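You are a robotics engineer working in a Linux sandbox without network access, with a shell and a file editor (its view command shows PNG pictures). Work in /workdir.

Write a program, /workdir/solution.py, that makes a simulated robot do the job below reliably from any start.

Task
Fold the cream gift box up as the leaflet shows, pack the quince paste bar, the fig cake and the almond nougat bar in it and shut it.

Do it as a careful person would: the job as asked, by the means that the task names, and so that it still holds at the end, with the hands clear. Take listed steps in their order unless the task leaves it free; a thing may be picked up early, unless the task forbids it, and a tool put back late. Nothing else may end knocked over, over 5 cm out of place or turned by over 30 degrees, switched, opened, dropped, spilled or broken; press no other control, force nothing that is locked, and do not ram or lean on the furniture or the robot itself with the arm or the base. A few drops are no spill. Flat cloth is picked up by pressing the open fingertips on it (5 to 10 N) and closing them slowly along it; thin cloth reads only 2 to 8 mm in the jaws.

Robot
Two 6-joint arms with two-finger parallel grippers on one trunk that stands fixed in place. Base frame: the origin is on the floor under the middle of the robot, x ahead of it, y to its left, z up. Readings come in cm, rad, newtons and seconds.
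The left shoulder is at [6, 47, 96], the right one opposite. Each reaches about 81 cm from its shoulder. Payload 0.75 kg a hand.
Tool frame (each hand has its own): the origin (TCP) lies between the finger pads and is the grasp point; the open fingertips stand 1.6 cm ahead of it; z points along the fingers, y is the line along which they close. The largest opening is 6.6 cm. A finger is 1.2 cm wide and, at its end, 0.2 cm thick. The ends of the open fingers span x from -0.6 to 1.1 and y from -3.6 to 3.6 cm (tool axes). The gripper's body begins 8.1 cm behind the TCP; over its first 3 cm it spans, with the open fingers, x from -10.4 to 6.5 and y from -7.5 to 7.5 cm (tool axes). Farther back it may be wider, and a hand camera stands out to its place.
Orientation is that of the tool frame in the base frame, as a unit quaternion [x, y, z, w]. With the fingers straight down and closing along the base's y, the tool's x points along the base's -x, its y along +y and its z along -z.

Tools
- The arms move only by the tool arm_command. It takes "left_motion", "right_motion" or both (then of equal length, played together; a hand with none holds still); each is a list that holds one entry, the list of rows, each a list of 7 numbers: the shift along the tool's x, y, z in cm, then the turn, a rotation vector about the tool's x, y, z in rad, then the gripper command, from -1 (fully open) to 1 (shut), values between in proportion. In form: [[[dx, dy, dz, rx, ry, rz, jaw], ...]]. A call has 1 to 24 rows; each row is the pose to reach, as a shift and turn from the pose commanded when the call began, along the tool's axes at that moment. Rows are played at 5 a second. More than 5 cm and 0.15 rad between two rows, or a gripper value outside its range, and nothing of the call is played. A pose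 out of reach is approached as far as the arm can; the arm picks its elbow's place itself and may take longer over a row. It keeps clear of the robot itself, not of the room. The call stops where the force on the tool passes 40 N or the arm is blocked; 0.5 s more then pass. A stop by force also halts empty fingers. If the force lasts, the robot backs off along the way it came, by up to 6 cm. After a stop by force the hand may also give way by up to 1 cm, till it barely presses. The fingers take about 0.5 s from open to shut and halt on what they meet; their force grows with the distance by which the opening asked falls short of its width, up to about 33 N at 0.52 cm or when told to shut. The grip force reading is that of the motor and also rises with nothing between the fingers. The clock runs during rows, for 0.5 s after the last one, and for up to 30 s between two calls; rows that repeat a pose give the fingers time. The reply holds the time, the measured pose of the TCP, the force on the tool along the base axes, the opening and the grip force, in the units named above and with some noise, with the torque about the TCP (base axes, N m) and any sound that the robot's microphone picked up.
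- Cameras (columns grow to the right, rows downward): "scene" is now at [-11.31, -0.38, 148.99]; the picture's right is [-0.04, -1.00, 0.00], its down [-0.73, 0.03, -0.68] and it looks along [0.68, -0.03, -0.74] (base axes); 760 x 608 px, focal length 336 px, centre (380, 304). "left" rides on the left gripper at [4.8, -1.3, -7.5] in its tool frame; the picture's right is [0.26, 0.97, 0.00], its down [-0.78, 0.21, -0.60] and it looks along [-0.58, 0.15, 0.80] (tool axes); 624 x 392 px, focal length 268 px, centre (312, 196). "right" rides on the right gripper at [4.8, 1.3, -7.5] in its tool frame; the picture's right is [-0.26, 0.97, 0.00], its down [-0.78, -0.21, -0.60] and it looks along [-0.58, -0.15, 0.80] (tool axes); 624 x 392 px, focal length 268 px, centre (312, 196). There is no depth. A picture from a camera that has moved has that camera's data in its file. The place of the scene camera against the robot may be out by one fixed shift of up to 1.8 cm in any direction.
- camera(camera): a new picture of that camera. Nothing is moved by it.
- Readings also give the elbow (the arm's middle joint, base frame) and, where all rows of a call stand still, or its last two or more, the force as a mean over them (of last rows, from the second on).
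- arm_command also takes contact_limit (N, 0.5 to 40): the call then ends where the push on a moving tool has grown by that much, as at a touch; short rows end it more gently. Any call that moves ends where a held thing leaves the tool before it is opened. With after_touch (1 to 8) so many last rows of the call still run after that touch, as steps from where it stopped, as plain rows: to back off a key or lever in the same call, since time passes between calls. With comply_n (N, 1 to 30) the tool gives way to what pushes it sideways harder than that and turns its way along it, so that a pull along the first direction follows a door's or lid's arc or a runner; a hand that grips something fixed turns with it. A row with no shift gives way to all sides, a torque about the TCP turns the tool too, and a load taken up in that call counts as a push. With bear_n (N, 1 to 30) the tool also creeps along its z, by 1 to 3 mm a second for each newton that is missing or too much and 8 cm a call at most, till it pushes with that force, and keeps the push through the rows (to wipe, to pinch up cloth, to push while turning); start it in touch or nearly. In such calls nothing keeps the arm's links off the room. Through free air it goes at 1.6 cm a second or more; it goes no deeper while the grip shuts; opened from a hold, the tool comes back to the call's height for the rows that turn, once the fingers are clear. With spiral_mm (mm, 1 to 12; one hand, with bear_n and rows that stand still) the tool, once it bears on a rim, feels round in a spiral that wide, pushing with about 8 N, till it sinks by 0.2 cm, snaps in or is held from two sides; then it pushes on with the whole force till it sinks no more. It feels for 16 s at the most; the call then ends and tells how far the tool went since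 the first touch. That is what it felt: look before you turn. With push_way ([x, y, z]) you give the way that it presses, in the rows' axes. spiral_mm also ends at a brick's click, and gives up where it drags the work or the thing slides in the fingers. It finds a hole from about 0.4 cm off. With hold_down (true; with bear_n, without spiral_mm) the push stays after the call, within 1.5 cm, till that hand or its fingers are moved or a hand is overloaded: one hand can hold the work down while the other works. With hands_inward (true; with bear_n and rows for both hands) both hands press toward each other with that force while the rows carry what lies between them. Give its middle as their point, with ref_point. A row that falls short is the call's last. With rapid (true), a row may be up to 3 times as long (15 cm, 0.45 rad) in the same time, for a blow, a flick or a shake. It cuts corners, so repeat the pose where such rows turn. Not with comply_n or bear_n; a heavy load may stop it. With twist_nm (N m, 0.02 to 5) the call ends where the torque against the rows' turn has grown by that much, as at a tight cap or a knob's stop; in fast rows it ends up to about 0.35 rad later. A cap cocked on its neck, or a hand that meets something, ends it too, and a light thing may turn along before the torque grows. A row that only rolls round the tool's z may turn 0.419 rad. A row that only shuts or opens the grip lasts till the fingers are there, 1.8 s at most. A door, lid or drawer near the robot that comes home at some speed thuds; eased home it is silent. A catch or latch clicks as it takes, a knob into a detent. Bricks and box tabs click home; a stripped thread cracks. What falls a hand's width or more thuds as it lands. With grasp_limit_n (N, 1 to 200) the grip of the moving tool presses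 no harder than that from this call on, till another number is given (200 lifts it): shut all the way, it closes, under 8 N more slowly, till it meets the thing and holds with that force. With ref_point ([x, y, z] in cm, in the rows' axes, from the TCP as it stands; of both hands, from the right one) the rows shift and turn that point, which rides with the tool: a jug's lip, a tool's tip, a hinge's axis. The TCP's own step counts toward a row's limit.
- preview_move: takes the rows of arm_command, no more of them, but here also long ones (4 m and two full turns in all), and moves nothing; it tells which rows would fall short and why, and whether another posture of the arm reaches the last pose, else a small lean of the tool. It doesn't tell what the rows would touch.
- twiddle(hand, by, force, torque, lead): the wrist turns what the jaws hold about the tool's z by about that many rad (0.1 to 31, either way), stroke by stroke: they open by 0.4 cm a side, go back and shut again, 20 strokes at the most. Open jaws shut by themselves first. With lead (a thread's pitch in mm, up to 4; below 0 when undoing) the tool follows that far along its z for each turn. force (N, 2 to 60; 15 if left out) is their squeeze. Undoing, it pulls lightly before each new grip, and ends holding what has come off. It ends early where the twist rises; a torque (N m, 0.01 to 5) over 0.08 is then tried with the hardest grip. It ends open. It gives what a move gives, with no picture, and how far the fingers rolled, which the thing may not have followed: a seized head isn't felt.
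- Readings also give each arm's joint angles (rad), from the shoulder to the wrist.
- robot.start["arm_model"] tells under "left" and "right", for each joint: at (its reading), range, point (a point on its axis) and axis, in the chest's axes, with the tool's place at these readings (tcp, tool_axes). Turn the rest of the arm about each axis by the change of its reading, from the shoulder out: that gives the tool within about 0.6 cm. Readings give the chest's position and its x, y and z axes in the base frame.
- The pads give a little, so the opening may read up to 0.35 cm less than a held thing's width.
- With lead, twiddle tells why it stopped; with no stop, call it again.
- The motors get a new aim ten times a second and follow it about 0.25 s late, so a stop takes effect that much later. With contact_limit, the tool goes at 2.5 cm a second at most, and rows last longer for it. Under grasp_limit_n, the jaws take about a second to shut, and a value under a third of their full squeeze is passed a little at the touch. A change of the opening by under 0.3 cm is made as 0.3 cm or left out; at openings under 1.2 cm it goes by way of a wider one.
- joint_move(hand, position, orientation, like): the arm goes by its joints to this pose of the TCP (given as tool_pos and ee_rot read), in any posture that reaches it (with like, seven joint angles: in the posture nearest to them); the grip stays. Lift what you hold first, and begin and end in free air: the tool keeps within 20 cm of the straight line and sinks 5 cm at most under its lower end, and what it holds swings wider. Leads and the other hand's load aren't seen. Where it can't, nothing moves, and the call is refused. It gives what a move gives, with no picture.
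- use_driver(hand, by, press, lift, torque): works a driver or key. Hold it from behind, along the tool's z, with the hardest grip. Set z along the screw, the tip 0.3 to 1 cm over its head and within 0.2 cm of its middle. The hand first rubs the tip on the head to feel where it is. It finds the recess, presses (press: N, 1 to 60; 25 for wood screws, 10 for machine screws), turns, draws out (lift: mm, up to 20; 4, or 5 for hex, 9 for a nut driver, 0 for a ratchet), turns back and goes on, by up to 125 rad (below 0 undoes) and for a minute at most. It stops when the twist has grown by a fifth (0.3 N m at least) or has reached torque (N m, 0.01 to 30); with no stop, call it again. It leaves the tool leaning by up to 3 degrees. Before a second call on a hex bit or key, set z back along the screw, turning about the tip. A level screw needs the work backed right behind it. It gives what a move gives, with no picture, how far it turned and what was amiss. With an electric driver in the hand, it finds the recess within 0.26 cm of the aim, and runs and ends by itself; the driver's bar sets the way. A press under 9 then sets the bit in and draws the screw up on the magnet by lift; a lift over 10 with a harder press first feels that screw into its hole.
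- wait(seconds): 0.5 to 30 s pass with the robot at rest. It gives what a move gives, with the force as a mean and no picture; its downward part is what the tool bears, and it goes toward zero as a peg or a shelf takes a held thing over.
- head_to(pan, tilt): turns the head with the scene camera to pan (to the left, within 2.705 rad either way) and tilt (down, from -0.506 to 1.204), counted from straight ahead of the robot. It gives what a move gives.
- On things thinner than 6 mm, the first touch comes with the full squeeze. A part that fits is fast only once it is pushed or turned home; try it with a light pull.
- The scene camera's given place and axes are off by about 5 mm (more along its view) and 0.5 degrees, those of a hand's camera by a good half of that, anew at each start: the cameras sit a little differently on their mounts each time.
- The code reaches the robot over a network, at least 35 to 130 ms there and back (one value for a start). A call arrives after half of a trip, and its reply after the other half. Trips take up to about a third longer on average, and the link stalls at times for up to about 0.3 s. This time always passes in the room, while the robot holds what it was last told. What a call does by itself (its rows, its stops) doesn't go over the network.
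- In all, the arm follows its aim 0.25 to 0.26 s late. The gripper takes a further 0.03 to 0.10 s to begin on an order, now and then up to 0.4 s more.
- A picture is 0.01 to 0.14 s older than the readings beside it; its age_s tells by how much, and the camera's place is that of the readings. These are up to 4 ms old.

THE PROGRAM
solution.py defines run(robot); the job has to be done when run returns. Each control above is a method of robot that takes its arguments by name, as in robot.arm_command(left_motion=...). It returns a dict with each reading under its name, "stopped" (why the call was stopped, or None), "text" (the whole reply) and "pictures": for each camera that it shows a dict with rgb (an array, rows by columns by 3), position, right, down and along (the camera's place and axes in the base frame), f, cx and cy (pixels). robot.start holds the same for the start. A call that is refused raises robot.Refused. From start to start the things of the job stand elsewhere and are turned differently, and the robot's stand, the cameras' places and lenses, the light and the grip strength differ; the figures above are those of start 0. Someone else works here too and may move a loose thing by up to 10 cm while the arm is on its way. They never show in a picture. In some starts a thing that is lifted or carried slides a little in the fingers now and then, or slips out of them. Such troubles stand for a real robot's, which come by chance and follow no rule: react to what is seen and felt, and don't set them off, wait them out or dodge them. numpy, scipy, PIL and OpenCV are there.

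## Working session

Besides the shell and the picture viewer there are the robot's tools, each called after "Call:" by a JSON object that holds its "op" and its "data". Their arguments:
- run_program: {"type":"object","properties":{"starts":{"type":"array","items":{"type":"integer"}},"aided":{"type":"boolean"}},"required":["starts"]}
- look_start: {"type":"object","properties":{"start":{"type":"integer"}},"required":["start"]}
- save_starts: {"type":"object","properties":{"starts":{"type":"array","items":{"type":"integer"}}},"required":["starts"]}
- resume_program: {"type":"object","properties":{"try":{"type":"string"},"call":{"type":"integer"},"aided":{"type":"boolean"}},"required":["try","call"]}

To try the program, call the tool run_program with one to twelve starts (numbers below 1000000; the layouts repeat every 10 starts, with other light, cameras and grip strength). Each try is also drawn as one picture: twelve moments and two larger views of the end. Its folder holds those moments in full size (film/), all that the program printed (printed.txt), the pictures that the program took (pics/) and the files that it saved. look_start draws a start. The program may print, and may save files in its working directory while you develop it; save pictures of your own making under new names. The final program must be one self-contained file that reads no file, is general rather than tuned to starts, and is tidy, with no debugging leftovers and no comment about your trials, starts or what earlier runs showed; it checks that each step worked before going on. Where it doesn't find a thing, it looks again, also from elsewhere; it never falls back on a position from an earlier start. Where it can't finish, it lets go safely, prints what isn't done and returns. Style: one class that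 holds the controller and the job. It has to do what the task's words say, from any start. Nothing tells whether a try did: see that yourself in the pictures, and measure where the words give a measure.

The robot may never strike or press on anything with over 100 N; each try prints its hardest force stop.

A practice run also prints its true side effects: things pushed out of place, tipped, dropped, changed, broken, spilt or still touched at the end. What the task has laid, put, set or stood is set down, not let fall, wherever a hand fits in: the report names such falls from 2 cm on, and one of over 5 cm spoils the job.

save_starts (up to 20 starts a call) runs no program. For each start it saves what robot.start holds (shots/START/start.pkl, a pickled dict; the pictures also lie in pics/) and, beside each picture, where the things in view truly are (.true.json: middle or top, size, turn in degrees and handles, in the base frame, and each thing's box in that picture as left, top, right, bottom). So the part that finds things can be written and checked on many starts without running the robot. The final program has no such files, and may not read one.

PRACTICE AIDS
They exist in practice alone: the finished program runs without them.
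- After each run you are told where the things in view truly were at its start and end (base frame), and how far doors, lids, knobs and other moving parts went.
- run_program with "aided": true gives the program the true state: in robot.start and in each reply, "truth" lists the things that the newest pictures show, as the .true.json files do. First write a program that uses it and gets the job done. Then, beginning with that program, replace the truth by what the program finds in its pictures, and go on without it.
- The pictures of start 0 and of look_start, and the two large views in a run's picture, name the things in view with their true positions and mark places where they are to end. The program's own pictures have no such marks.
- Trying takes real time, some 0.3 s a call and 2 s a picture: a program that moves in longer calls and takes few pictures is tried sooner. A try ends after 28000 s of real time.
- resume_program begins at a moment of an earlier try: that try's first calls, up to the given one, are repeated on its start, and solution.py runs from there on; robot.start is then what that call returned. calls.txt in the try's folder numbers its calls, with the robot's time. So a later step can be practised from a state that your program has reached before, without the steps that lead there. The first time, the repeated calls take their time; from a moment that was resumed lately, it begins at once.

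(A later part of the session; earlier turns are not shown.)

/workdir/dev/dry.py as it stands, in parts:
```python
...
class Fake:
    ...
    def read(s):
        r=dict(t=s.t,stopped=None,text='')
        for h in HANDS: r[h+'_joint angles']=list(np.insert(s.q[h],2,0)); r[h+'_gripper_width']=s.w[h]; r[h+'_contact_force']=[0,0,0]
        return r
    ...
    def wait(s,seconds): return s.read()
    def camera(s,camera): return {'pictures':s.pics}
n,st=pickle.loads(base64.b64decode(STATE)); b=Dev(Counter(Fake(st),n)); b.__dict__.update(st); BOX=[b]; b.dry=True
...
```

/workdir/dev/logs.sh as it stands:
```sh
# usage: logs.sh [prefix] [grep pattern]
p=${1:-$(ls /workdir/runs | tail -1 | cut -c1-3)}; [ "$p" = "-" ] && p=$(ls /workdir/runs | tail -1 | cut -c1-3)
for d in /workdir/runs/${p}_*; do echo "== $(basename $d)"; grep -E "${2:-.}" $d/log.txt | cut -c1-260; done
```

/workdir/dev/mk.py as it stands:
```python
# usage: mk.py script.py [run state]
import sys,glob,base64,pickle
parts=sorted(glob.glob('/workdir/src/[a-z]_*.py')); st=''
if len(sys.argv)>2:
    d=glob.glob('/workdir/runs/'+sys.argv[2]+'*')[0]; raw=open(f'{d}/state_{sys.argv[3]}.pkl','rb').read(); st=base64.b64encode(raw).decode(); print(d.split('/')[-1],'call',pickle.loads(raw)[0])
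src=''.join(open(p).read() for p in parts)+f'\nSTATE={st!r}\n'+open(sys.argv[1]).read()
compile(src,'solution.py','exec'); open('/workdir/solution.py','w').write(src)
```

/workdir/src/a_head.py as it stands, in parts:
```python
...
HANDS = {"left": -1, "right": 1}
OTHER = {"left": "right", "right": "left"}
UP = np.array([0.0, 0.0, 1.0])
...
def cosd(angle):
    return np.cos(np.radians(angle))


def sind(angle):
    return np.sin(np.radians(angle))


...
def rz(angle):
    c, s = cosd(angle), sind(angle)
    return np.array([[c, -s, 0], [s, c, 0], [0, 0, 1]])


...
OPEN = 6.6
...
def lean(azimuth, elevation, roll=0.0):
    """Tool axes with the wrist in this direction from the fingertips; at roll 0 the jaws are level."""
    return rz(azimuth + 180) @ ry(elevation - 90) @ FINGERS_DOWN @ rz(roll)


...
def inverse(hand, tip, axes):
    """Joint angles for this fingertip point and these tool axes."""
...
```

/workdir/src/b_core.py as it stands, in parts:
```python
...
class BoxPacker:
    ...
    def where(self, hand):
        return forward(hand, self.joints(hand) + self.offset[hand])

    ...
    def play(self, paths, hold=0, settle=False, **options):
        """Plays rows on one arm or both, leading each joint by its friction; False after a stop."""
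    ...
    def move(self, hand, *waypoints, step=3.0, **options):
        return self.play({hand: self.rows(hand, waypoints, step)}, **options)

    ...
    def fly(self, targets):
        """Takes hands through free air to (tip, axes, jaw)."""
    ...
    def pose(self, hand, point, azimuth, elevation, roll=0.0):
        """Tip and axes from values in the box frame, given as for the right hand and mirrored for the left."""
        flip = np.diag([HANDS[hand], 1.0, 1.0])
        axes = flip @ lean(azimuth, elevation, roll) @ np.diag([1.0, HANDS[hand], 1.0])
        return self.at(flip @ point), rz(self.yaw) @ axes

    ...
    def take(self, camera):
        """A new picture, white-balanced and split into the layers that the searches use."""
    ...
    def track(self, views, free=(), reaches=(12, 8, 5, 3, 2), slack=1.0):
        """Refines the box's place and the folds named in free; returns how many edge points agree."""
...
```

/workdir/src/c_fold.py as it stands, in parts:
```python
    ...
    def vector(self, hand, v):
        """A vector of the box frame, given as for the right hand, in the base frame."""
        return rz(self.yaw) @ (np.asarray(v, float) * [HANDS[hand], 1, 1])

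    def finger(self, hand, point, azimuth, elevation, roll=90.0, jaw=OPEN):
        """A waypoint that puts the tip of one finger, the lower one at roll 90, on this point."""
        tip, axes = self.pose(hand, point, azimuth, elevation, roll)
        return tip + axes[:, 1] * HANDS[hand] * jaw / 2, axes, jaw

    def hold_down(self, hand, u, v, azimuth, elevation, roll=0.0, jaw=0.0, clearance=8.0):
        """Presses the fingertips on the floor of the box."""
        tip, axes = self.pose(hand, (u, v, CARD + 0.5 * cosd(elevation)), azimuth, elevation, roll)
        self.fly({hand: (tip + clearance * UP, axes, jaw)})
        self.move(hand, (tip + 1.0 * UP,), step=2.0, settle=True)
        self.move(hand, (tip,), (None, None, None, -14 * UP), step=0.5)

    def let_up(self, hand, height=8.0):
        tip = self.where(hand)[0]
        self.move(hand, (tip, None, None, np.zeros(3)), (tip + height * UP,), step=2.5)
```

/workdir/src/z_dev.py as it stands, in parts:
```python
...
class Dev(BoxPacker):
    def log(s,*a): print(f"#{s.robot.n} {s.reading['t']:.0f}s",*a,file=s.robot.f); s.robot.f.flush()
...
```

Call:
{"op": "resume_program", "data": {"try": "016_start7", "call": 47, "aided": true}}

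```text
start 7: the program ran to its end; ended at 227 s after 114 calls; force stops 0; side effects: none; picture: runs/018_start7/film.png
truly, at the start (base frame, cm): cream gift box middle [37.3, -10.1, 74.1], turned -60.0 degrees; quince paste bar middle [36.7, 33.9, 75.0], turned -105.0 degrees; cream gift box inside top [37.6, -9.9, 74.3], turned -60.0 degrees; fig cake middle [46.9, 31.6, 75.0], turned 27.0 degrees; almond nougat bar middle [30.0, -37.5, 75.0], turned -171.0 degrees; cream gift box left inner wall middle [27.8, 6.3, 74.1], turned to 0.0 degrees (shut 90.0, open 0.0); cream gift box left wall top middle [29.3, 3.8, 74.1], turned to 0.0 degrees (shut 90.0, open 0.0); cream gift box left back ear middle [38.2, 4.9, 74.1], turned to 0.0 degrees (shut 90.0, open 0.0); cream gift box front wall middle [30.1, -14.3, 74.1], turned to 0.0 degrees (shut 90.0, open 0.0); cream gift box left outer wall middle [30.8, 1.2, 74.1], turned to -0.0 degrees (shut 90.0, open 0.0); cream gift box right front ear middle [36.4, -25.0, 74.1], turned to -0.0 degrees (shut 90.0, open 0.0); cream gift box left lid wing middle [46.2, 8.0, 74.1], turned to 0.0 degrees (shut 90.0, open 0.0); cream gift box right outer wall middle [43.8, -21.3, 74.1], turned to -0.0 degrees (shut 90.0, open 0.0); cream gift box left front ear middle [23.9, -3.4, 74.1], turned to -0.0 degrees (shut 90.0, open 0.0); cream gift box right wall top middle [45.3, -23.9, 74.1], turned to 0.0 degrees (shut 90.0, open 0.0); cream gift box back wall middle [44.6, -5.8, 74.1], turned to -0.0 degrees (shut 90.0, open 0.0)
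truly, at the end (base frame, cm): cream gift box middle [39.6, -0.5, 74.2], turned -87.0 degrees; quince paste bar middle [36.7, 33.9, 75.0], turned -105.0 degrees; cream gift box inside top [40.0, -0.5, 74.3], turned -87.0 degrees; fig cake middle [46.9, 31.6, 75.0], turned 27.0 degrees; almond nougat bar middle [30.0, -37.5, 75.0], turned -171.0 degrees; cream gift box right inner wall middle [40.6, -19.4, 74.2], turned to -0.0 degrees (shut 90.0, open 0.0); cream gift box left inner wall middle [38.5, 18.4, 74.2], turned to 0.1 degrees (shut 90.0, open 0.0); cream gift box right wall top middle [40.5, -16.5, 74.2], turned to -0.0 degrees (shut 90.0, open 0.0); cream gift box left wall top middle [38.7, 15.5, 74.2], turned to 0.0 degrees (shut 90.0, open 0.0); cream gift box right outer wall middle [40.3, -13.5, 74.2], turned to 0.0 degrees (shut 90.0, open 0.0); cream gift box left outer wall middle [38.8, 12.5, 74.2], turned to 0.0 degrees (shut 90.0, open 0.0); cream gift box right front ear middle [32.0, -13.5, 74.2], turned to 0.0 degrees (shut 90.0, open 0.0); cream gift box right back ear middle [48.5, -12.5, 74.2], turned to 0.4 degrees (shut 90.0, open 0.0); cream gift box left front ear middle [30.6, 11.5, 74.2], turned to 0.1 degrees (shut 90.0, open 0.0); cream gift box left back ear middle [47.1, 12.5, 74.3], turned to 2.7 degrees (shut 90.0, open 0.0); cream gift box right lid wing middle [57.0, -10.6, 74.2], turned to 0.0 degrees (shut 90.0, open 0.0)
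truly, parts that move: cream gift box left inner wall turns from 90 (shut) to 0 (open) degrees: 0 at the start, 0 to 7 on the way, 0.1 at the end; cream gift box left wall top turns from 90 (shut) to 0 (open) degrees: 0 at the start, 0 to 7.5 on the way, 0 at the end; cream gift box left back ear turns from 90 (shut) to 0 (open) degrees: 0 at the start, 0 to 2.7 on the way, 2.7 at the end; cream gift box front wall turns from 90 (shut) to 0 (open) degrees: 0 at the start, 0 to 0 on the way, 0 at the end; cream gift box left outer wall turns from 90 (shut) to 0 (open) degrees: -0 at the start, -0 to 6.1 on the way, 0 at the end; cream gift box right front ear turns from 90 (shut) to 0 (open) degrees: -0 at the start, -0 to -0 on the way, 0 at the end; cream gift box left lid wing turns from 90 (shut) to 0 (open) degrees: 0 at the start, 0 to 0.3 on the way, 0.3 at the end; cream gift box right outer wall turns from 90 (shut) to 0 (open) degrees: -0 at the start, -0 to -0 on the way, 0 at the end
```

```bash
cd /workdir && sh dev/logs.sh
```

```text
== 018_start7
#53 109s right ['inner', 'top', 'outer'] 36 6 track 361 [0.09 0.02] 0.0
#62 118s     down [0.31 0.16 0.17] in [0.04 0.4  0.19] up [-1.07 -0.23  2.73] {'inner': 0, 'top': 0, 'outer': 0} rest {'inner': 0, 'top': 0, 'outer': 0} -86.0
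#65 119s right ['front ear'] 55 5 track 432 [ 0.03 -0.15] -0.1
#74 128s     down [ 0.62 -0.22  0.02] in [-0.04 -0.06  0.11] up [-0.97 -0.16  2.74] {'front ear': 0} rest {'front ear': 0} -86.0
#77 130s right ['back ear'] 75 5 track 360 [-0.03 -0.03] 0.1
#86 140s     down [0.15 0.49 0.11] in [-0.16  0.48  0.2 ] up [-1.83 -0.21  2.45] {'back ear': 0} rest {'back ear': 0} -86.0
#93 148s right ['wing'] 55 6 track 349 [ 0. -0.] 0.2
#102 157s     down [0.03 0.23 0.41] in [-1.12 -0.6   0.52] up [-1.28 -0.92  1.75] {'wing': 0} rest {'wing': 0} -86.0
#110 172s left ['inner', 'top', 'outer'] 75 6 track 391 [-0.07  0.03] -0.3
#119 181s     down [ 0.4  -0.1  -0.04] in [-0.01  0.1   0.01] up [-0.44  0.22  2.58] {'inner': 7, 'top': 8, 'outer': 6} rest {'inner': 0, 'top': 0, 'outer': 0} -86.0
#122 183s left ['front ear'] 36 5 track 436 [0.04 0.03] 0.1
#131 192s     down [0.4  0.01 0.05] in [0.07 0.22 0.07] up [-0.94 -0.02  2.87] {'front ear': 0} rest {'front ear': 0} -86.0
#134 194s left ['back ear'] 55 5 track 411 [ 0.07 -0.09] -0.0
#143 203s     down [0.   0.35 0.33] in [-0.04  0.31  0.21] up [-1.39 -0.56  2.54] {'back ear': 3} rest {'back ear': 3} -86.0
#150 212s left ['wing'] 42 6 track 368 [0.1  0.05] -0.1
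#159 221s     down [0.33 0.03 0.27] in [-0.    0.24  0.2 ] up [-1.08 -0.76  1.92] {'wing': 0} rest {'wing': 0} -87.0
```

```bash
cd /workdir && ls runs/018_start7/pics | tail -50 | tr '\n' ' '; echo; cat dev/e8.py; cat dev/mont.py; sed -n 60,75p runs/018_start7/calls.txt | cut -c1-200
```

```text
125_right.json 125_right.png 133_scene.json 133_scene.png 134_left.json 134_left.png 139_scene.json 139_scene.png 140_left.json 140_left.png 142_scene.json 142_scene.png 143_left.json 143_left.png 145_scene.json 145_scene.png 146_left.json 146_left.png 151_scene.json 151_scene.png 152_left.json 152_left.png 154_scene.json 154_scene.png 155_left.json 155_left.png 157_scene.json 157_scene.png 158_left.json 158_left.png 163_scene.json 163_scene.png 164_left.json 164_left.png 166_scene.json 166_scene.png 167_left.json 167_left.png 173_scene.json 173_scene.png 174_left.json 174_left.png 179_scene.json 179_scene.png 180_left.json 180_left.png 182_scene.json 182_scene.png 183_left.json 183_left.png 
def run(robot):
    b=Base(robot,DQ7); b.verbose=False
    b.state(); b.setbox()
    def at(p,el=32):
        R=b.L(0,el,90); off=R@[0,3.3,0]; off*=-np.sign(off[2])
        return (p-off,R)
    def pose(a,r,el=32): return at(b.P(10.33+r*np.cos(np.radians(a)),0,0.15+r*np.sin(np.radians(a))),el)
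    b.go('right',[at(b.P(23,0,3))],step=2,free=True,hold=1)
    b.go('right',[at(b.P(22.5,0,1))],step=1,free=True,hold=1)
    b.go('right',[at(b.P(22.3,0,0.2))],step=0.3,hold=1)
    b.go('right',[at(b.P(20.6,0,0.2))],step=0.3,hold=1)
    b.state('scene','in')
    b.go('right',[pose(8,10.0),pose(15,10.0)],step=0.5)
    b.state('scene','15')
    a0=15
    for a in (45,70,90,105,118,130,145):
        b.go('right',[pose(k,10.0) for k in list(range(a0,a,10))+[a]],step=1.5)
        b.state('scene',f'held {a}'); b.log('   F',b.B.T@b.force('right'))
        a0=8
        b.go('right',[pose(k,10.0) for k in list(range(a,a0,-15))+[a0]],step=3)
        b.state('scene',f'free {a}')
    robot.wait(seconds=20); b.state('scene','20 s later')
import sys,glob
from PIL import Image, ImageDraw
# usage: mont.py out cols scale files...
def mont(out,files,cols=2,scale=1.0,rot=True,crop=None):
    ims=[]
    for f in files:
        im=Image.open(f).convert('RGB')
        if rot and ('left' in f or 'right' in f): im=im.rotate(180)
        if crop and ('scene' in f or 'film' in f): im=im.crop(crop)
        ims.append((f,im))
    W=int(624*scale); H=int(392*scale)
    M=Image.new('RGB',(W*cols,H*((len(ims)+cols-1)//cols)))
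    for i,(f,im) in enumerate(ims):
        k=min(W/im.width,H/im.height); im=im.resize((int(im.width*k),int(im.height*k)),Image.LANCZOS)
        ImageDraw.Draw(im).text((3,3),f.split('/')[-1],fill=(255,0,0))
        M.paste(im,((i%cols)*W,(i//cols)*H))
    M.save(out)
if __name__=='__main__':
    mont(sys.argv[1],sys.argv[4:],int(sys.argv[2]),float(sys.argv[3]))
60 117.6 s arm_command
61 117.7 s camera
62 117.8 s camera
63 119.4 s arm_command
64 119.4 s camera
65 119.5 s camera
66 120.8 s arm_command
67 122.2 s arm_command
68 123.8 s arm_command
69 126.4 s arm_command
70 126.5 s camera
71 126.6 s camera
72 128.4 s arm_command
73 128.5 s camera
74 128.6 s camera
75 130.4 s arm_command
```

```bash
cd /workdir && P=runs/018_start7/pics; ls $P | sort -n | head -60 | grep png | tr '\n' ' '; python3 dev/mont.py v/b.png 3 0.8 $(ls $P/*right.png $P/*left.png | sort -t/ -k4 -n | tail -24 | awk 'NR%3==2')
```

```text
065_scene.png 071_scene.png 072_right.png 078_scene.png 079_right.png 081_scene.png 082_right.png 084_scene.png 085_right.png 091_scene.png 092_right.png 094_scene.png 095_right.png 097_scene.png 098_right.png 104_scene.png 105_right.png 107_scene.png 108_right.png 115_scene.png 116_right.png 121_scene.png 122_right.png 124_scene.png 125_right.png 133_scene.png 134_left.png 139_scene.png 140_left.png 142_scene.png 
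```

View /workdir/v/b.png

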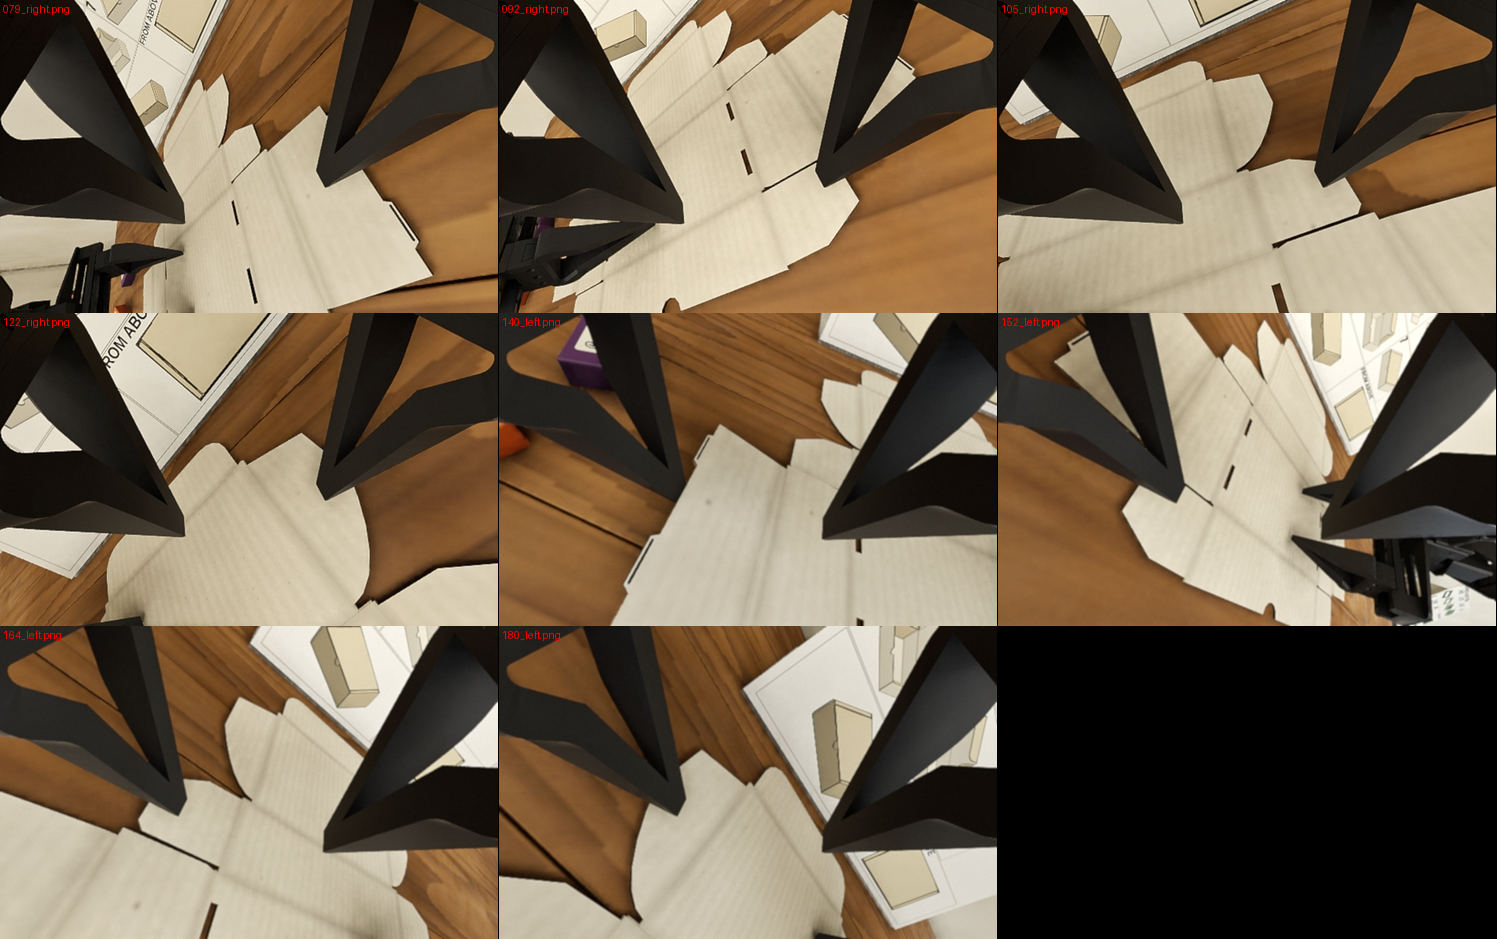

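```bash
cd /workdir && cat > dev/s3.py <<'EOF'
def script(b):
    def trial(h,name,edge,az,r,el,N,H,top):
        edge=np.array(edge,float)
        def low():
            t,R=b.where(h); return rz(-az)@(rz(-b.yaw)@(t-R[:,1]*3.3*HANDS[h]-b.origin)*[HANDS[h],1,1]-edge)
        def F(): return (rz(-az)@(rz(-b.yaw)@b.reading[h+'_contact_force']*[HANDS[h],1,1])).round(0)
        def g():
            b.robot.camera(camera=h); T=b.robot.T; return {k:round(T[f'{h} {k}']['now'],1) for k in name if f'{h} {k}' in b.robot.seen}
        f=lambda du,z,*p:(*b.finger(h,edge+rz(az)@[du,0,z],az,el),b.vector(h,rz(az)@(p or (0,0,0))))
        z0=0.2*cosd(el)
        b.fly({h:f(0.6,4)[:3]}); o=b.origin; y=b.yaw; n=b.track([b.take('scene'),b.take(h)],reaches=(8,5,3,2)); b.log(h,name,'el',el,'N',N,'H',H,'track',n,(b.origin-o)[:2],round(b.yaw-y,1))
        b.move(h,f(0.55,0.8),step=1.5,settle=True)
        b.move(h,f(0.5,z0),f(0.5,z0,0,0,-N),step=0.25); b.log('    down',low(),F())
        b.move(h,f(0,z0,0,0,-N),f(0,z0,-H/3,0,-N),f(0,z0,-H*2/3,0,-N),f(0,z0,-H,0,-N),step=0.2); b.log('    in',low(),F())
        b.move(h,*[f(0,z0,-H,0,-N*k) for k in (0.7,0.4,0)],f(-0.03,z0+0.5,-H,0,0),step=0.12); b.log('    up',low(),F(),g())
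        t0=np.degrees(0.5/r)
        b.move(h,*[f(r*cosd(t)-r,z0+r*sind(t),-H*cosd(t),0,-H*sind(t)) for t in np.linspace(t0,top,6)[1:]],step=0.25); b.log('    top',low(),F(),g())
        b.move(h,f(r*cosd(top)-r,z0+r*sind(top)),f(1.5,r*sind(top)),f(2,5),step=1.0); b.log('    rest',g())
    for h,ps in (('right',((75,3,10),(75,3,10),(60,3,10),(55,4,10))),('left',((60,3,6),(75,3,6),(45,3,10),(55,4,6)))):
        o=OTHER[h]
        b.hold_down(o,2,0,-10,55,jaw=OPEN)
        trial(h,['inner','top','outer'],(21.6,0,0),0,9,*ps[0],16)
        trial(h,['front ear'],(15.5,-8,0),0,5.5,*ps[1],28)
        trial(h,['back ear'],(15.5,8,0),0,5.5,*ps[2],28)
        b.let_up(o); b.hold_down(o,3,15,-25,50,jaw=OPEN)
        trial(h,['wing'],(13.45,16.1,0),-17,4.4,*ps[3],28)
        b.let_up(o); b.fly({k:(*b.pose(k,(20,0,12),-10,55),OPEN) for k in HANDS})
EOF
python3 dev/mk.py dev/s3.py 016_start7 ready && sed -i "s/def camera(s,camera): return {'pictures':s.pics}/def camera(s,camera): return {'pictures':s.pics}/" dev/dry.py && python3 dev/dry.py
```

```text
016_start7 call 47
dry ok, calls 114 time 143
```

Call:
{"op": "resume_program", "data": {"try": "016_start7", "call": 47, "aided": true}}

```text
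start 7: the program ran to its end; ended at 248 s after 114 calls; force stops 0; side effects: none; picture: runs/019_start7/film.png
truly, at the start (base frame, cm): cream gift box middle [37.3, -10.1, 74.1], turned -60.0 degrees; quince paste bar middle [36.7, 33.9, 75.0], turned -105.0 degrees; cream gift box inside top [37.6, -9.9, 74.3], turned -60.0 degrees; fig cake middle [46.9, 31.6, 75.0], turned 27.0 degrees; almond nougat bar middle [30.0, -37.5, 75.0], turned -171.0 degrees; cream gift box left inner wall middle [27.8, 6.3, 74.1], turned to 0.0 degrees (shut 90.0, open 0.0); cream gift box left wall top middle [29.3, 3.8, 74.1], turned to 0.0 degrees (shut 90.0, open 0.0); cream gift box left back ear middle [38.2, 4.9, 74.1], turned to 0.0 degrees (shut 90.0, open 0.0); cream gift box front wall middle [30.1, -14.3, 74.1], turned to 0.0 degrees (shut 90.0, open 0.0); cream gift box left outer wall middle [30.8, 1.2, 74.1], turned to -0.0 degrees (shut 90.0, open 0.0); cream gift box right front ear middle [36.4, -25.0, 74.1], turned to -0.0 degrees (shut 90.0, open 0.0); cream gift box left lid wing middle [46.2, 8.0, 74.1], turned to 0.0 degrees (shut 90.0, open 0.0); cream gift box right outer wall middle [43.8, -21.3, 74.1], turned to -0.0 degrees (shut 90.0, open 0.0); cream gift box left front ear middle [23.9, -3.4, 74.1], turned to -0.0 degrees (shut 90.0, open 0.0); cream gift box right wall top middle [45.3, -23.9, 74.1], turned to 0.0 degrees (shut 90.0, open 0.0); cream gift box back wall middle [44.6, -5.8, 74.1], turned to -0.0 degrees (shut 90.0, open 0.0)
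truly, at the end (base frame, cm): cream gift box middle [40.1, -0.5, 74.2], turned -86.0 degrees; quince paste bar middle [36.7, 33.9, 75.0], turned -105.0 degrees; cream gift box inside top [40.5, -0.5, 74.3], turned -86.0 degrees; fig cake middle [46.9, 31.6, 75.0], turned 27.0 degrees; almond nougat bar middle [30.0, -37.5, 75.0], turned -171.0 degrees; cream gift box left inner wall middle [38.9, 18.4, 74.3], turned to 1.0 degrees (shut 90.0, open 0.0); cream gift box right inner wall middle [41.2, -19.4, 74.2], turned to 0.1 degrees (shut 90.0, open 0.0); cream gift box right wall top middle [41.1, -16.5, 74.2], turned to -0.1 degrees (shut 90.0, open 0.0); cream gift box left wall top middle [39.1, 15.4, 74.2], turned to 0.9 degrees (shut 90.0, open 0.0); cream gift box right outer wall middle [40.9, -13.5, 74.2], turned to 0.1 degrees (shut 90.0, open 0.0); cream gift box left outer wall middle [39.3, 12.5, 74.2], turned to 0.1 degrees (shut 90.0, open 0.0); cream gift box left front ear middle [31.0, 11.4, 74.5], turned to 8.1 degrees (shut 90.0, open 0.0); cream gift box right front ear middle [32.6, -13.5, 74.3], turned to 2.5 degrees (shut 90.0, open 0.0); cream gift box right back ear middle [49.1, -12.5, 74.2], turned to 0.0 degrees (shut 90.0, open 0.0); cream gift box left back ear middle [47.6, 12.5, 74.2], turned to 0.1 degrees (shut 90.0, open 0.0); cream gift box right lid wing middle [57.5, -10.6, 74.2], turned to 0.7 degrees (shut 90.0, open 0.0)
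truly, parts that move: cream gift box left inner wall turns from 90 (shut) to 0 (open) degrees: 0 at the start, 0 to 1.6 on the way, 1 at the end; cream gift box left wall top turns from 90 (shut) to 0 (open) degrees: 0 at the start, 0 to 1.8 on the way, 0.9 at the end; cream gift box left back ear turns from 90 (shut) to 0 (open) degrees: 0 at the start, 0 to 7.3 on the way, 0.1 at the end; cream gift box front wall turns from 90 (shut) to 0 (open) degrees: 0 at the start, 0 to 0 on the way, 0 at the end; cream gift box left outer wall turns from 90 (shut) to 0 (open) degrees: -0 at the start, -0 to 2.1 on the way, 0.1 at the end; cream gift box right front ear turns from 90 (shut) to 0 (open) degrees: -0 at the start, -0 to 4.2 on the way, 2.5 at the end; cream gift box left lid wing turns from 90 (shut) to 0 (open) degrees: 0 at the start, 0 to 1 on the way, 0.8 at the end; cream gift box right outer wall turns from 90 (shut) to 0 (open) degrees: -0 at the start, -0 to 6.3 on the way, 0.1 at the end
```

```bash
cd /workdir && sh dev/logs.sh
```

```text
== 019_start7
#53 108s right ['inner', 'top', 'outer'] el 75 N 3 H 10 track 408 [ 0.07 -0.15] 0.1
#55 111s     down [ 0.57 -0.16  0.04] [ 3. -5. 10.]
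#56 113s     in [-0.12  0.01  0.  ] [13. -9.  5.]
#58 115s     up [-0.31  0.23  0.65] [ 6.  0. -6.] {'inner': 0.9, 'top': 1.1, 'outer': 2.0}
#60 118s     top [-0.7   0.24  2.64] [ 5.  1. -5.] {'inner': 7.3, 'top': 7.8, 'outer': 6.3}
#62 120s     rest {'inner': 0.1, 'top': -0.1, 'outer': 0.0}
#65 122s right ['front ear'] el 75 N 3 H 10 track 393 [0.1  0.09] 0.2
#67 124s     down [0.5  0.34 0.06] [ 1. -1.  4.]
#68 126s     in [-0.1   0.16  0.  ] [13. -7.  6.]
#70 128s     up [-0.15  0.2   0.41] [ 8. -1. -7.] {'front ear': 4.2}
#72 131s     top [-1.65 -0.31  2.68] [-1.  1. -6.] {'front ear': 2.4}
#74 133s     rest {'front ear': 2.4}
#77 135s right ['back ear'] el 60 N 3 H 10 track 375 [-0.    0.08] 0.1
#79 138s     down [0.51 0.12 0.07] [0. 1. 6.]
#80 140s     in [-0.11  0.    0.08] [ 8. -3.  4.]
#82 142s     up [-0.16  0.06  0.52] [ 3.  6. -6.] {'back ear': 4.8}
#84 145s     top [-2.17 -1.44  2.05] [-0.  0. -4.] {'back ear': -0.0}
#86 147s     rest {'back ear': -0.0}
#93 156s right ['wing'] el 55 N 4 H 10 track 357 [0.01 0.01] 0.1
#95 158s     down [ 0.54 -0.05  0.2 ] [ 7. -5. 10.]
#96 160s     in [0.13 0.07 0.1 ] [ 16. -10.   8.]
#98 162s     up [-0.13  0.3   0.41] [ 1.  8. -7.] {'wing': 3.2}
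#100 165s     top [-1.84 -1.54  1.59] [-1. -0. -5.] {'wing': 0.7}
#102 168s     rest {'wing': 0.7}
#110 182s left ['inner', 'top', 'outer'] el 60 N 3 H 6 track 430 [0.17 0.05] 0.4
#112 185s     down [0.73 0.17 0.04] [ 4. -5.  7.]
#113 187s     in [0.07 0.23 0.03] [ 6. -4.  4.]
#115 189s     up [-0.12  0.57  0.8 ] [ 2.  2. -6.] {'inner': 1.6, 'top': 1.8, 'outer': 2.1}
#117 192s     top [-0.91  0.12  2.82] [-1.  0. -6.] {'inner': 1.1, 'top': 1.0, 'outer': 0.4}
#119 194s     rest {'inner': 1.1, 'top': 1.0, 'outer': 0.4}
#122 196s left ['front ear'] el 75 N 3 H 6 track 373 [ 0.08 -0.06] -0.4
#124 198s     down [ 0.44  0.37 -0.02] [ 4. -3.  7.]
#125 200s     in [-0.02  0.27 -0.03] [ 9. -3.  5.]
#127 202s     up [-0.22  0.33  0.4 ] [ 4.  2. -7.] {'front ear': 3.8}
#129 205s     top [-0.69  0.32  2.43] [ 2.  1. -5.] {'front ear': 27.6}
#131 208s     rest {'front ear': 8.1}
#134 209s left ['back ear'] el 45 N 3 H 10 track 445 [ 0.12 -0.15] 0.3
#136 212s     down [0.43 0.14 0.14] [ 6. -9.  9.]
#137 214s     in [-0.05  0.29  0.15] [10. -5.  5.]
#139 216s     up [-0.34  0.54  0.85] [ 2.  7. -6.] {'back ear': 7.3}
#141 219s     top [-1.63 -0.74  2.43] [-0.  1. -6.] {'back ear': 0.1}
#143 221s     rest {'back ear': 0.1}
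#150 230s left ['wing'] el 55 N 4 H 6 track 345 [0.24 0.03] -1.0
#152 233s     down [ 0.42 -0.06  0.05] [ 5. -3.  8.]
#153 234s     in [0.12 0.13 0.1 ] [ 15. -10.  10.]
#155 237s     up [0.06 0.22 0.14] [ 2.  2. -7.] {'wing': 1.0}
#157 239s     top [-1.14 -0.92  1.75] [-1.  1. -6.] {'wing': 0.8}
#159 242s     rest {'wing': 0.8}
```

```bash
cd /workdir && cat > dev/s4.py <<'EOF'
def script(b):
    def trial(h,name,edge,az,r,el,N,H,top):
        edge=np.array(edge,float)
        def low():
            t,R=b.where(h); return rz(-az)@(rz(-b.yaw)@(t-R[:,1]*3.3*HANDS[h]-b.origin)*[HANDS[h],1,1]-edge)
        def g():
            b.robot.camera(camera=h); T=b.robot.T; return [round(T[f'{h} {k}']['now'],1) for k in name if f'{h} {k}' in b.robot.seen]
        f=lambda du,z,*p:(*b.finger(h,edge+rz(az)@[du,0,z],az,el),b.vector(h,rz(az)@(p or (0,0,0))))
        z0=0.2*cosd(el)
        b.fly({h:f(0.6,4)[:3]}); n=b.track([b.take('scene'),b.take(h)],reaches=(8,5,3,2))
        b.move(h,f(0.55,0.8),step=1.5,settle=True)
        b.move(h,f(0.5,z0),f(0.5,z0,0,0,-N),f(0,z0,0,0,-N),f(0,z0,-H/3,0,-N),f(0,z0,-H*2/3,0,-N),f(0,z0,-H,0,-N),step=0.25); a=low()
        b.move(h,*[f(0,z0,-H,0,-N*k) for k in (0.5,0)],f(-0.05,z0+0.75,-H,0,0),f(-0.05,z0+0.8,-H/2,0,0),f(0,z0+0.8),f(0.7,z0+0.8),step=0.2); gap=g()
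        b.move(h,f(0.6,z0),f(0.6,z0,0,0,-2),f(-0.1,z0,0,0,-2),f(-0.2,z0,-3,0,-2),f(-0.2,z0,-6,0,-2),step=0.25); c=low(); gap2=g()
        b.move(h,f(-0.2,z0,-6,0,0),*[f((r-0.2-0.8*t/top)*cosd(t)-r,z0+(r-0.2-0.8*t/top)*sind(t),-6*(1-t/top),0,0) for t in np.linspace(0,top,6)[1:]],step=0.35); d=low(); up=g()
        b.move(h,f(1.5,r*sind(top)),f(2,5),step=1.0); b.log(h,name[0],'el',el,'in',a,'gap',gap,'in2',c,gap2,'top',d,up,'rest',g())
    for h,ps in (('right',((45,3,9),(60,3,9),(45,3,9),(55,4,10))),('left',((60,3,9),(35,3,9),(70,3,9),(45,4,10)))):
        o=OTHER[h]
        b.hold_down(o,2,0,-10,55,jaw=OPEN)
        trial(h,['inner','top','outer'],(21.6,0,0),0,10,*ps[0],20)
        trial(h,['front ear'],(15.5,-8,0),0,5.5,*ps[1],35)
        trial(h,['back ear'],(15.5,8,0),0,5.5,*ps[2],35)
        b.let_up(o); b.hold_down(o,3,15,-25,50,jaw=OPEN)
        trial(h,['wing'],(13.45,16.1,0),-17,4.4,*ps[3],35)
        b.let_up(o); b.fly({k:(*b.pose(k,(20,0,12),-10,55),OPEN) for k in HANDS})
EOF
python3 dev/mk.py dev/s4.py 016_start7 ready && python3 dev/dry.py
```

```text
016_start7 call 47
dry ok, calls 122 time 164
```

Call:
{"op": "resume_program", "data": {"try": "016_start7", "call": 47, "aided": true}}

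```text
start 7: the program ran to its end; ended at 270 s after 122 calls; force stops 0; side effects: none; picture: runs/020_start7/film.png
truly, at the start (base frame, cm): cream gift box middle [37.3, -10.1, 74.1], turned -60.0 degrees; quince paste bar middle [36.7, 33.9, 75.0], turned -105.0 degrees; cream gift box inside top [37.6, -9.9, 74.3], turned -60.0 degrees; fig cake middle [46.9, 31.6, 75.0], turned 27.0 degrees; almond nougat bar middle [30.0, -37.5, 75.0], turned -171.0 degrees; cream gift box left inner wall middle [27.8, 6.3, 74.1], turned to 0.0 degrees (shut 90.0, open 0.0); cream gift box left wall top middle [29.3, 3.8, 74.1], turned to 0.0 degrees (shut 90.0, open 0.0); cream gift box left back ear middle [38.2, 4.9, 74.1], turned to 0.0 degrees (shut 90.0, open 0.0); cream gift box front wall middle [30.1, -14.3, 74.1], turned to 0.0 degrees (shut 90.0, open 0.0); cream gift box left outer wall middle [30.8, 1.2, 74.1], turned to -0.0 degrees (shut 90.0, open 0.0); cream gift box right front ear middle [36.4, -25.0, 74.1], turned to -0.0 degrees (shut 90.0, open 0.0); cream gift box left lid wing middle [46.2, 8.0, 74.1], turned to 0.0 degrees (shut 90.0, open 0.0); cream gift box right outer wall middle [43.8, -21.3, 74.1], turned to -0.0 degrees (shut 90.0, open 0.0); cream gift box left front ear middle [23.9, -3.4, 74.1], turned to -0.0 degrees (shut 90.0, open 0.0); cream gift box right wall top middle [45.3, -23.9, 74.1], turned to 0.0 degrees (shut 90.0, open 0.0); cream gift box back wall middle [44.6, -5.8, 74.1], turned to -0.0 degrees (shut 90.0, open 0.0)
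truly, at the end (base frame, cm): cream gift box middle [40.3, -1.1, 74.2], turned -87.0 degrees; quince paste bar middle [36.7, 33.9, 75.0], turned -105.0 degrees; cream gift box inside top [40.7, -1.1, 74.3], turned -87.0 degrees; fig cake middle [46.9, 31.6, 75.0], turned 27.0 degrees; almond nougat bar middle [30.0, -37.5, 75.0], turned -171.0 degrees; cream gift box right inner wall middle [41.4, -20.0, 74.3], turned to 1.0 degrees (shut 90.0, open 0.0); cream gift box left inner wall middle [39.2, 17.7, 74.2], turned to 0.1 degrees (shut 90.0, open 0.0); cream gift box right wall top middle [41.2, -17.1, 74.2], turned to 1.0 degrees (shut 90.0, open 0.0); cream gift box left wall top middle [39.3, 14.8, 74.2], turned to 0.1 degrees (shut 90.0, open 0.0); cream gift box right outer wall middle [41.0, -14.1, 74.2], turned to 0.2 degrees (shut 90.0, open 0.0); cream gift box left outer wall middle [39.5, 11.8, 74.2], turned to 0.0 degrees (shut 90.0, open 0.0); cream gift box left front ear middle [31.3, 10.8, 74.5], turned to 6.9 degrees (shut 90.0, open 0.0); cream gift box right back ear middle [49.3, -13.2, 74.2], turned to 0.2 degrees (shut 90.0, open 0.0); cream gift box right front ear middle [32.7, -14.1, 74.2], turned to 0.0 degrees (shut 90.0, open 0.0); cream gift box left back ear middle [47.8, 11.8, 74.3], turned to 2.6 degrees (shut 90.0, open 0.0); cream gift box right lid wing middle [57.7, -11.3, 74.2], turned to 0.1 degrees (shut 90.0, open 0.0)
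truly, parts that move: cream gift box left inner wall turns from 90 (shut) to 0 (open) degrees: 0 at the start, 0 to 7.5 on the way, 0.1 at the end; cream gift box left wall top turns from 90 (shut) to 0 (open) degrees: 0 at the start, 0 to 8.4 on the way, 0.1 at the end; cream gift box left back ear turns from 90 (shut) to 0 (open) degrees: 0 at the start, 0 to 2.6 on the way, 2.6 at the end; cream gift box front wall turns from 90 (shut) to 0 (open) degrees: 0 at the start, 0 to 0 on the way, 0 at the end; cream gift box left outer wall turns from 90 (shut) to 0 (open) degrees: -0 at the start, -0 to 12 on the way, 0 at the end; cream gift box right front ear turns from 90 (shut) to 0 (open) degrees: -0 at the start, -0 to 0.2 on the way, 0 at the end; cream gift box left lid wing turns from 90 (shut) to 0 (open) degrees: 0 at the start, 0 to 0.8 on the way, 0.3 at the end; cream gift box right outer wall turns from 90 (shut) to 0 (open) degrees: -0 at the start, -0 to 0.5 on the way, 0.2 at the end
```

```bash
cd /workdir && sh dev/logs.sh
```

```text
== 020_start7
#63 123s right inner el 45 in [-0.02  0.09  0.13] gap [0.0, 0.1, 0.1] in2 [-0.08  0.25  0.18] [0.0, 0.1, 0.0] top [-1.62  0.17  3.41] [1.1, 1.2, 0.5] rest [1.1, 1.2, 0.5]
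#76 139s right front ear el 60 in [-0.2   0.17  0.15] gap [-0.0] in2 [-0.14  0.26  0.03] [-0.0] top [-1.79  0.18  2.74] [0.0] rest [0.0]
#89 156s right back ear el 45 in [-0.06 -0.01  0.12] gap [1.1] in2 [-0.15  0.06  0.14] [1.1] top [-1.68 -0.24  2.4 ] [0.2] rest [0.2]
#106 179s right wing el 55 in [ 0.12 -0.09  0.12] gap [0.9] in2 [0.   0.02 0.07] [0.9] top [-1.74 -0.32  2.01] [0.1] rest [0.1]
#124 208s left inner el 60 in [-0.01  0.06  0.11] gap [1.0, 1.0, 0.6] in2 [-0.21  0.02  0.05] [1.0, 1.0, 0.2] top [-1.11  0.34  3.12] [7.5, 8.4, 12.0] rest [0.1, 0.1, 0.2]
#137 224s left front ear el 35 in [0.04 0.49 0.11] gap [0.0] in2 [0.   0.3  0.05] [0.4] top [-0.81  0.53  2.41] [23.9] rest [6.9]
#150 241s left back ear el 70 in [0.03 0.12 0.04] gap [-0.0] in2 [-0.26  0.04  0.  ] [0.0] top [-1.94 -0.09  2.42] [2.6] rest [2.6]
#167 264s left wing el 45 in [0.07 0.41 0.16] gap [0.8] in2 [-0.04  0.23  0.09] [0.8] top [-1.66 -0.42  1.55] [0.3] rest [0.3]
```

```bash
cd /workdir && cat > dev/s5.py <<'EOF'
def script(b):
    def trial(h,name,edge,az,r,el,N,H,top):
        edge=np.array(edge,float); o=OTHER[h]
        def low():
            t,R=b.where(h); return rz(-az)@(rz(-b.yaw)@(t-R[:,1]*3.3*HANDS[h]-b.origin)*[HANDS[h],1,1]-edge)
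        def F(): return (rz(-az)@(rz(-b.yaw)@b.reading[h+'_contact_force']*[HANDS[h],1,1])).round(0)
        def g():
            b.robot.camera(camera=h); T=b.robot.T; return [round(T[f'{h} {k}']['now'],1) for k in name if f'{h} {k}' in b.robot.seen]
        f=lambda du,z,*p:(*b.finger(h,edge+rz(az)@[du,0,z],az,el),b.vector(h,rz(az)@(p or (0,0,0))))
        def both(*wps,step):
            rows=b.rows(h,wps,step); b.play({h:rows,o:[(b.goal[o],b.jaw[o],-22*UP-0.7*p*[1,1,0]) for _,_,p in rows]})
        z0=0.2*cosd(el)
        b.fly({h:f(0.6,4)[:3]}); n=b.track([b.take('scene'),b.take(h)],reaches=(8,5,3,2))
        b.move(h,f(0.55,0.8),step=1.5,settle=True)
        both(f(0.5,z0),f(0.5,z0,0,0,-N),f(0,z0,0,0,-N),*[f(0,z0,-H*k,0,-N) for k in (0.2,0.4,0.6,0.8,1)],step=0.25); b.log(h,name[0],'el',el,'H',H,'in',low(),F())
        arc=lambda t:f(r*cosd(t)-r,z0+r*sind(t),-H*cosd(t),0,-H*sind(t))
        both(f(0,z0,-H,0,-N/2),arc(0),arc(top/6),arc(top/3),step=0.2); b.log('     up',low(),F(),g())
        both(*[arc(t) for t in np.linspace(top/3,top,5)[1:]],step=0.25); b.log('     top',low(),F(),g())
        both(f(r*cosd(top)-r,z0+r*sind(top)),f(1.5,r*sind(top)),f(2,5),step=1.0); b.log('     rest',g(),b.robot.T['box']['centre'],b.robot.T['box']['yaw'])
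    for h,ps in (('right',((80,4,18),(80,4,18),(75,4,20))),('left',((55,4,18),(65,4,18),(60,4,20)))):
        o=OTHER[h]
        b.hold_down(o,0,-7,-10,55,jaw=OPEN)
        trial(h,['front ear'],(15.5,-8,0),0,5.5,*ps[0],27)
        b.let_up(o); b.hold_down(o,0,7.5,-10,55,jaw=OPEN)
        trial(h,['back ear'],(15.5,8,0),0,5.5,*ps[1],27)
        b.let_up(o); b.hold_down(o,1,17,-25,50,jaw=OPEN)
        trial(h,['wing'],(13.8,17.6,0),-4,4.6,*ps[2],27)
        b.let_up(o); b.fly({k:(*b.pose(k,(20,0,12),-10,55),OPEN) for k in HANDS})
EOF
python3 dev/mk.py dev/s5.py 016_start7 ready && python3 dev/dry.py
```

```text
016_start7 call 47Traceback (most recent call last):
  File "<string>", line 424, in fly
  File "<string>", line 366, in rows
  File "<string>", line 101, in inverse
OutOfReach: the right arm is too short

During handling of the above exception, another exception occurred:

Traceback (most recent call last):
  File "/workdir/dev/dry.py", line 25, in <module>
    script(b); print('dry ok, calls',b.robot.n-n,'time',round(b.reading['t']))
    ~~~~~~^^^
  File "<string>", line 789, in script
  File "<string>", line 775, in trial
  File "<string>", line 428, in fly
  File "<string>", line 373, in joint_rows
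  File "<string>", line 101, in inverse
OutOfReach: the right arm is too short
```

```bash
cd /workdir && cat > /tmp/r.py <<'EOF'
exec(open('/workdir/src/a_head.py').read())
np.set_printoptions(precision=2,suppress=True)
for cx in (36,39.5,43):
  for y in (0,-5):
    for az in (-4,-17,-30):
        ok=[]
        for el in range(30,91,5):
            R=rz(-90)@lean(az,el,90); tip=np.array([cx+17.3,y-13.8,74])+R[:,1]*3.3
            try: inverse('right',tip,R); inverse('right',tip+[0,2,2.5],R); ok.append(el)
            except OutOfReach as e: pass
        print(cx,y,az,ok)
EOF
python3 /tmp/r.py
```

```text
36 0 -4 [30, 35, 40, 45, 50, 55, 60, 65, 70, 75, 80]
36 0 -17 [30, 35, 40, 45, 50, 55, 60, 65, 70, 75, 80]
36 0 -30 [30, 35, 40, 45, 50, 55, 60, 65, 70, 75, 80]
36 -5 -4 [30, 35, 40, 45, 50, 55, 60, 65, 70, 75, 80, 85, 90]
36 -5 -17 [30, 35, 40, 45, 50, 55, 60, 65, 70, 75, 80, 85, 90]
36 -5 -30 [30, 35, 40, 45, 50, 55, 60, 65, 70, 75, 80, 85, 90]
39.5 0 -4 [30, 35, 40, 45, 50, 55, 60, 65, 70]
39.5 0 -17 [30, 35, 40, 45, 50, 55, 60, 65, 70]
39.5 0 -30 [30, 35, 40, 45, 50, 55, 60, 65, 70]
39.5 -5 -4 [30, 35, 40, 45, 50, 55, 60, 65, 70, 75, 80]
39.5 -5 -17 [30, 35, 40, 45, 50, 55, 60, 65, 70, 75, 80]
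39.5 -5 -30 [30, 35, 40, 45, 50, 55, 60, 65, 70, 75, 80]
43 0 -4 [30, 35, 40, 45, 50]
43 0 -17 [30, 35, 40, 45, 50, 55, 60]
43 0 -30 [30, 35, 40, 45, 50, 55, 60, 65]
43 -5 -4 [30, 35, 40, 45, 50, 55, 60, 65]
43 -5 -17 [30, 35, 40, 45, 50, 55, 60, 65, 70]
43 -5 -30 [30, 35, 40, 45, 50, 55, 60, 65, 70]
```

```bash
cd /workdir && sed -i 's/(75,4,20)/(67,4,20)/; s/(60,4,20)/(55,4,20)/' dev/s5.py && python3 dev/mk.py dev/s5.py 016_start7 ready && python3 dev/dry.py
```

```text
016_start7 call 47
dry ok, calls 92 time 129
```

Call:
{"op": "resume_program", "data": {"try": "016_start7", "call": 47, "aided": true}}

```text
start 7: the program ran to its end; ended at 233 s after 92 calls; force stops 0; side effects: none; picture: runs/021_start7/film.png
truly, at the start (base frame, cm): cream gift box middle [37.3, -10.1, 74.1], turned -60.0 degrees; quince paste bar middle [36.7, 33.9, 75.0], turned -105.0 degrees; cream gift box inside top [37.6, -9.9, 74.3], turned -60.0 degrees; fig cake middle [46.9, 31.6, 75.0], turned 27.0 degrees; almond nougat bar middle [30.0, -37.5, 75.0], turned -171.0 degrees; cream gift box left inner wall middle [27.8, 6.3, 74.1], turned to 0.0 degrees (shut 90.0, open 0.0); cream gift box left wall top middle [29.3, 3.8, 74.1], turned to 0.0 degrees (shut 90.0, open 0.0); cream gift box left back ear middle [38.2, 4.9, 74.1], turned to 0.0 degrees (shut 90.0, open 0.0); cream gift box front wall middle [30.1, -14.3, 74.1], turned to 0.0 degrees (shut 90.0, open 0.0); cream gift box left outer wall middle [30.8, 1.2, 74.1], turned to -0.0 degrees (shut 90.0, open 0.0); cream gift box right front ear middle [36.4, -25.0, 74.1], turned to -0.0 degrees (shut 90.0, open 0.0); cream gift box left lid wing middle [46.2, 8.0, 74.1], turned to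 0.0 degrees (shut 90.0, open 0.0); cream gift box right outer wall middle [43.8, -21.3, 74.1], turned to -0.0 degrees (shut 90.0, open 0.0); cream gift box left front ear middle [23.9, -3.4, 74.1], turned to -0.0 degrees (shut 90.0, open 0.0); cream gift box right wall top middle [45.3, -23.9, 74.1], turned to 0.0 degrees (shut 90.0, open 0.0); cream gift box back wall middle [44.6, -5.8, 74.1], turned to -0.0 degrees (shut 90.0, open 0.0)
truly, at the end (base frame, cm): cream gift box middle [40.1, -1.1, 74.2], turned -85.0 degrees; quince paste bar middle [36.7, 33.9, 75.0], turned -105.0 degrees; cream gift box inside top [40.5, -1.0, 74.3], turned -85.0 degrees; fig cake middle [46.9, 31.6, 75.0], turned 27.0 degrees; almond nougat bar middle [30.0, -37.5, 75.0], turned -171.0 degrees; cream gift box right inner wall middle [41.8, -19.9, 74.2], turned to -0.0 degrees (shut 90.0, open 0.0); cream gift box left inner wall middle [38.4, 17.8, 74.2], turned to -0.0 degrees (shut 90.0, open 0.0); cream gift box right wall top middle [41.6, -17.0, 74.2], turned to -0.0 degrees (shut 90.0, open 0.0); cream gift box left wall top middle [38.7, 14.9, 74.2], turned to -0.0 degrees (shut 90.0, open 0.0); cream gift box left outer wall middle [39.0, 11.9, 74.2], turned to 0.1 degrees (shut 90.0, open 0.0); cream gift box right outer wall middle [41.3, -14.0, 74.2], turned to 0.0 degrees (shut 90.0, open 0.0); cream gift box left front ear middle [30.8, 10.6, 74.6], turned to 9.2 degrees (shut 90.0, open 0.0); cream gift box right front ear middle [33.0, -14.2, 74.5], turned to 7.8 degrees (shut 90.0, open 0.0); cream gift box left back ear middle [47.3, 12.1, 74.5], turned to 7.7 degrees (shut 90.0, open 0.0); cream gift box right back ear middle [49.5, -12.8, 74.3], turned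 to 3.6 degrees (shut 90.0, open 0.0); cream gift box right lid wing middle [57.9, -10.6, 74.3], turned to 4.2 degrees (shut 90.0, open 0.0)
truly, parts that move: cream gift box left inner wall turns from 90 (shut) to 0 (open) degrees: 0 at the start, 0 to 0 on the way, -0 at the end; cream gift box left wall top turns from 90 (shut) to 0 (open) degrees: 0 at the start, 0 to 0 on the way, -0 at the end; cream gift box left back ear turns from 90 (shut) to 0 (open) degrees: 0 at the start, 0 to 27 on the way, 7.7 at the end; cream gift box front wall turns from 90 (shut) to 0 (open) degrees: 0 at the start, 0 to 0.1 on the way, 0 at the end; cream gift box left outer wall turns from 90 (shut) to 0 (open) degrees: -0 at the start, -0 to 0.1 on the way, 0.1 at the end; cream gift box right front ear turns from 90 (shut) to 0 (open) degrees: -0 at the start, -0 to 26.6 on the way, 7.8 at the end; cream gift box left lid wing turns from 90 (shut) to 0 (open) degrees: 0 at the start, 0 to 0.5 on the way, 0.4 at the end; cream gift box right outer wall turns from 90 (shut) to 0 (open) degrees: -0 at the start, -0 to -0 on the way, 0 at the end
```

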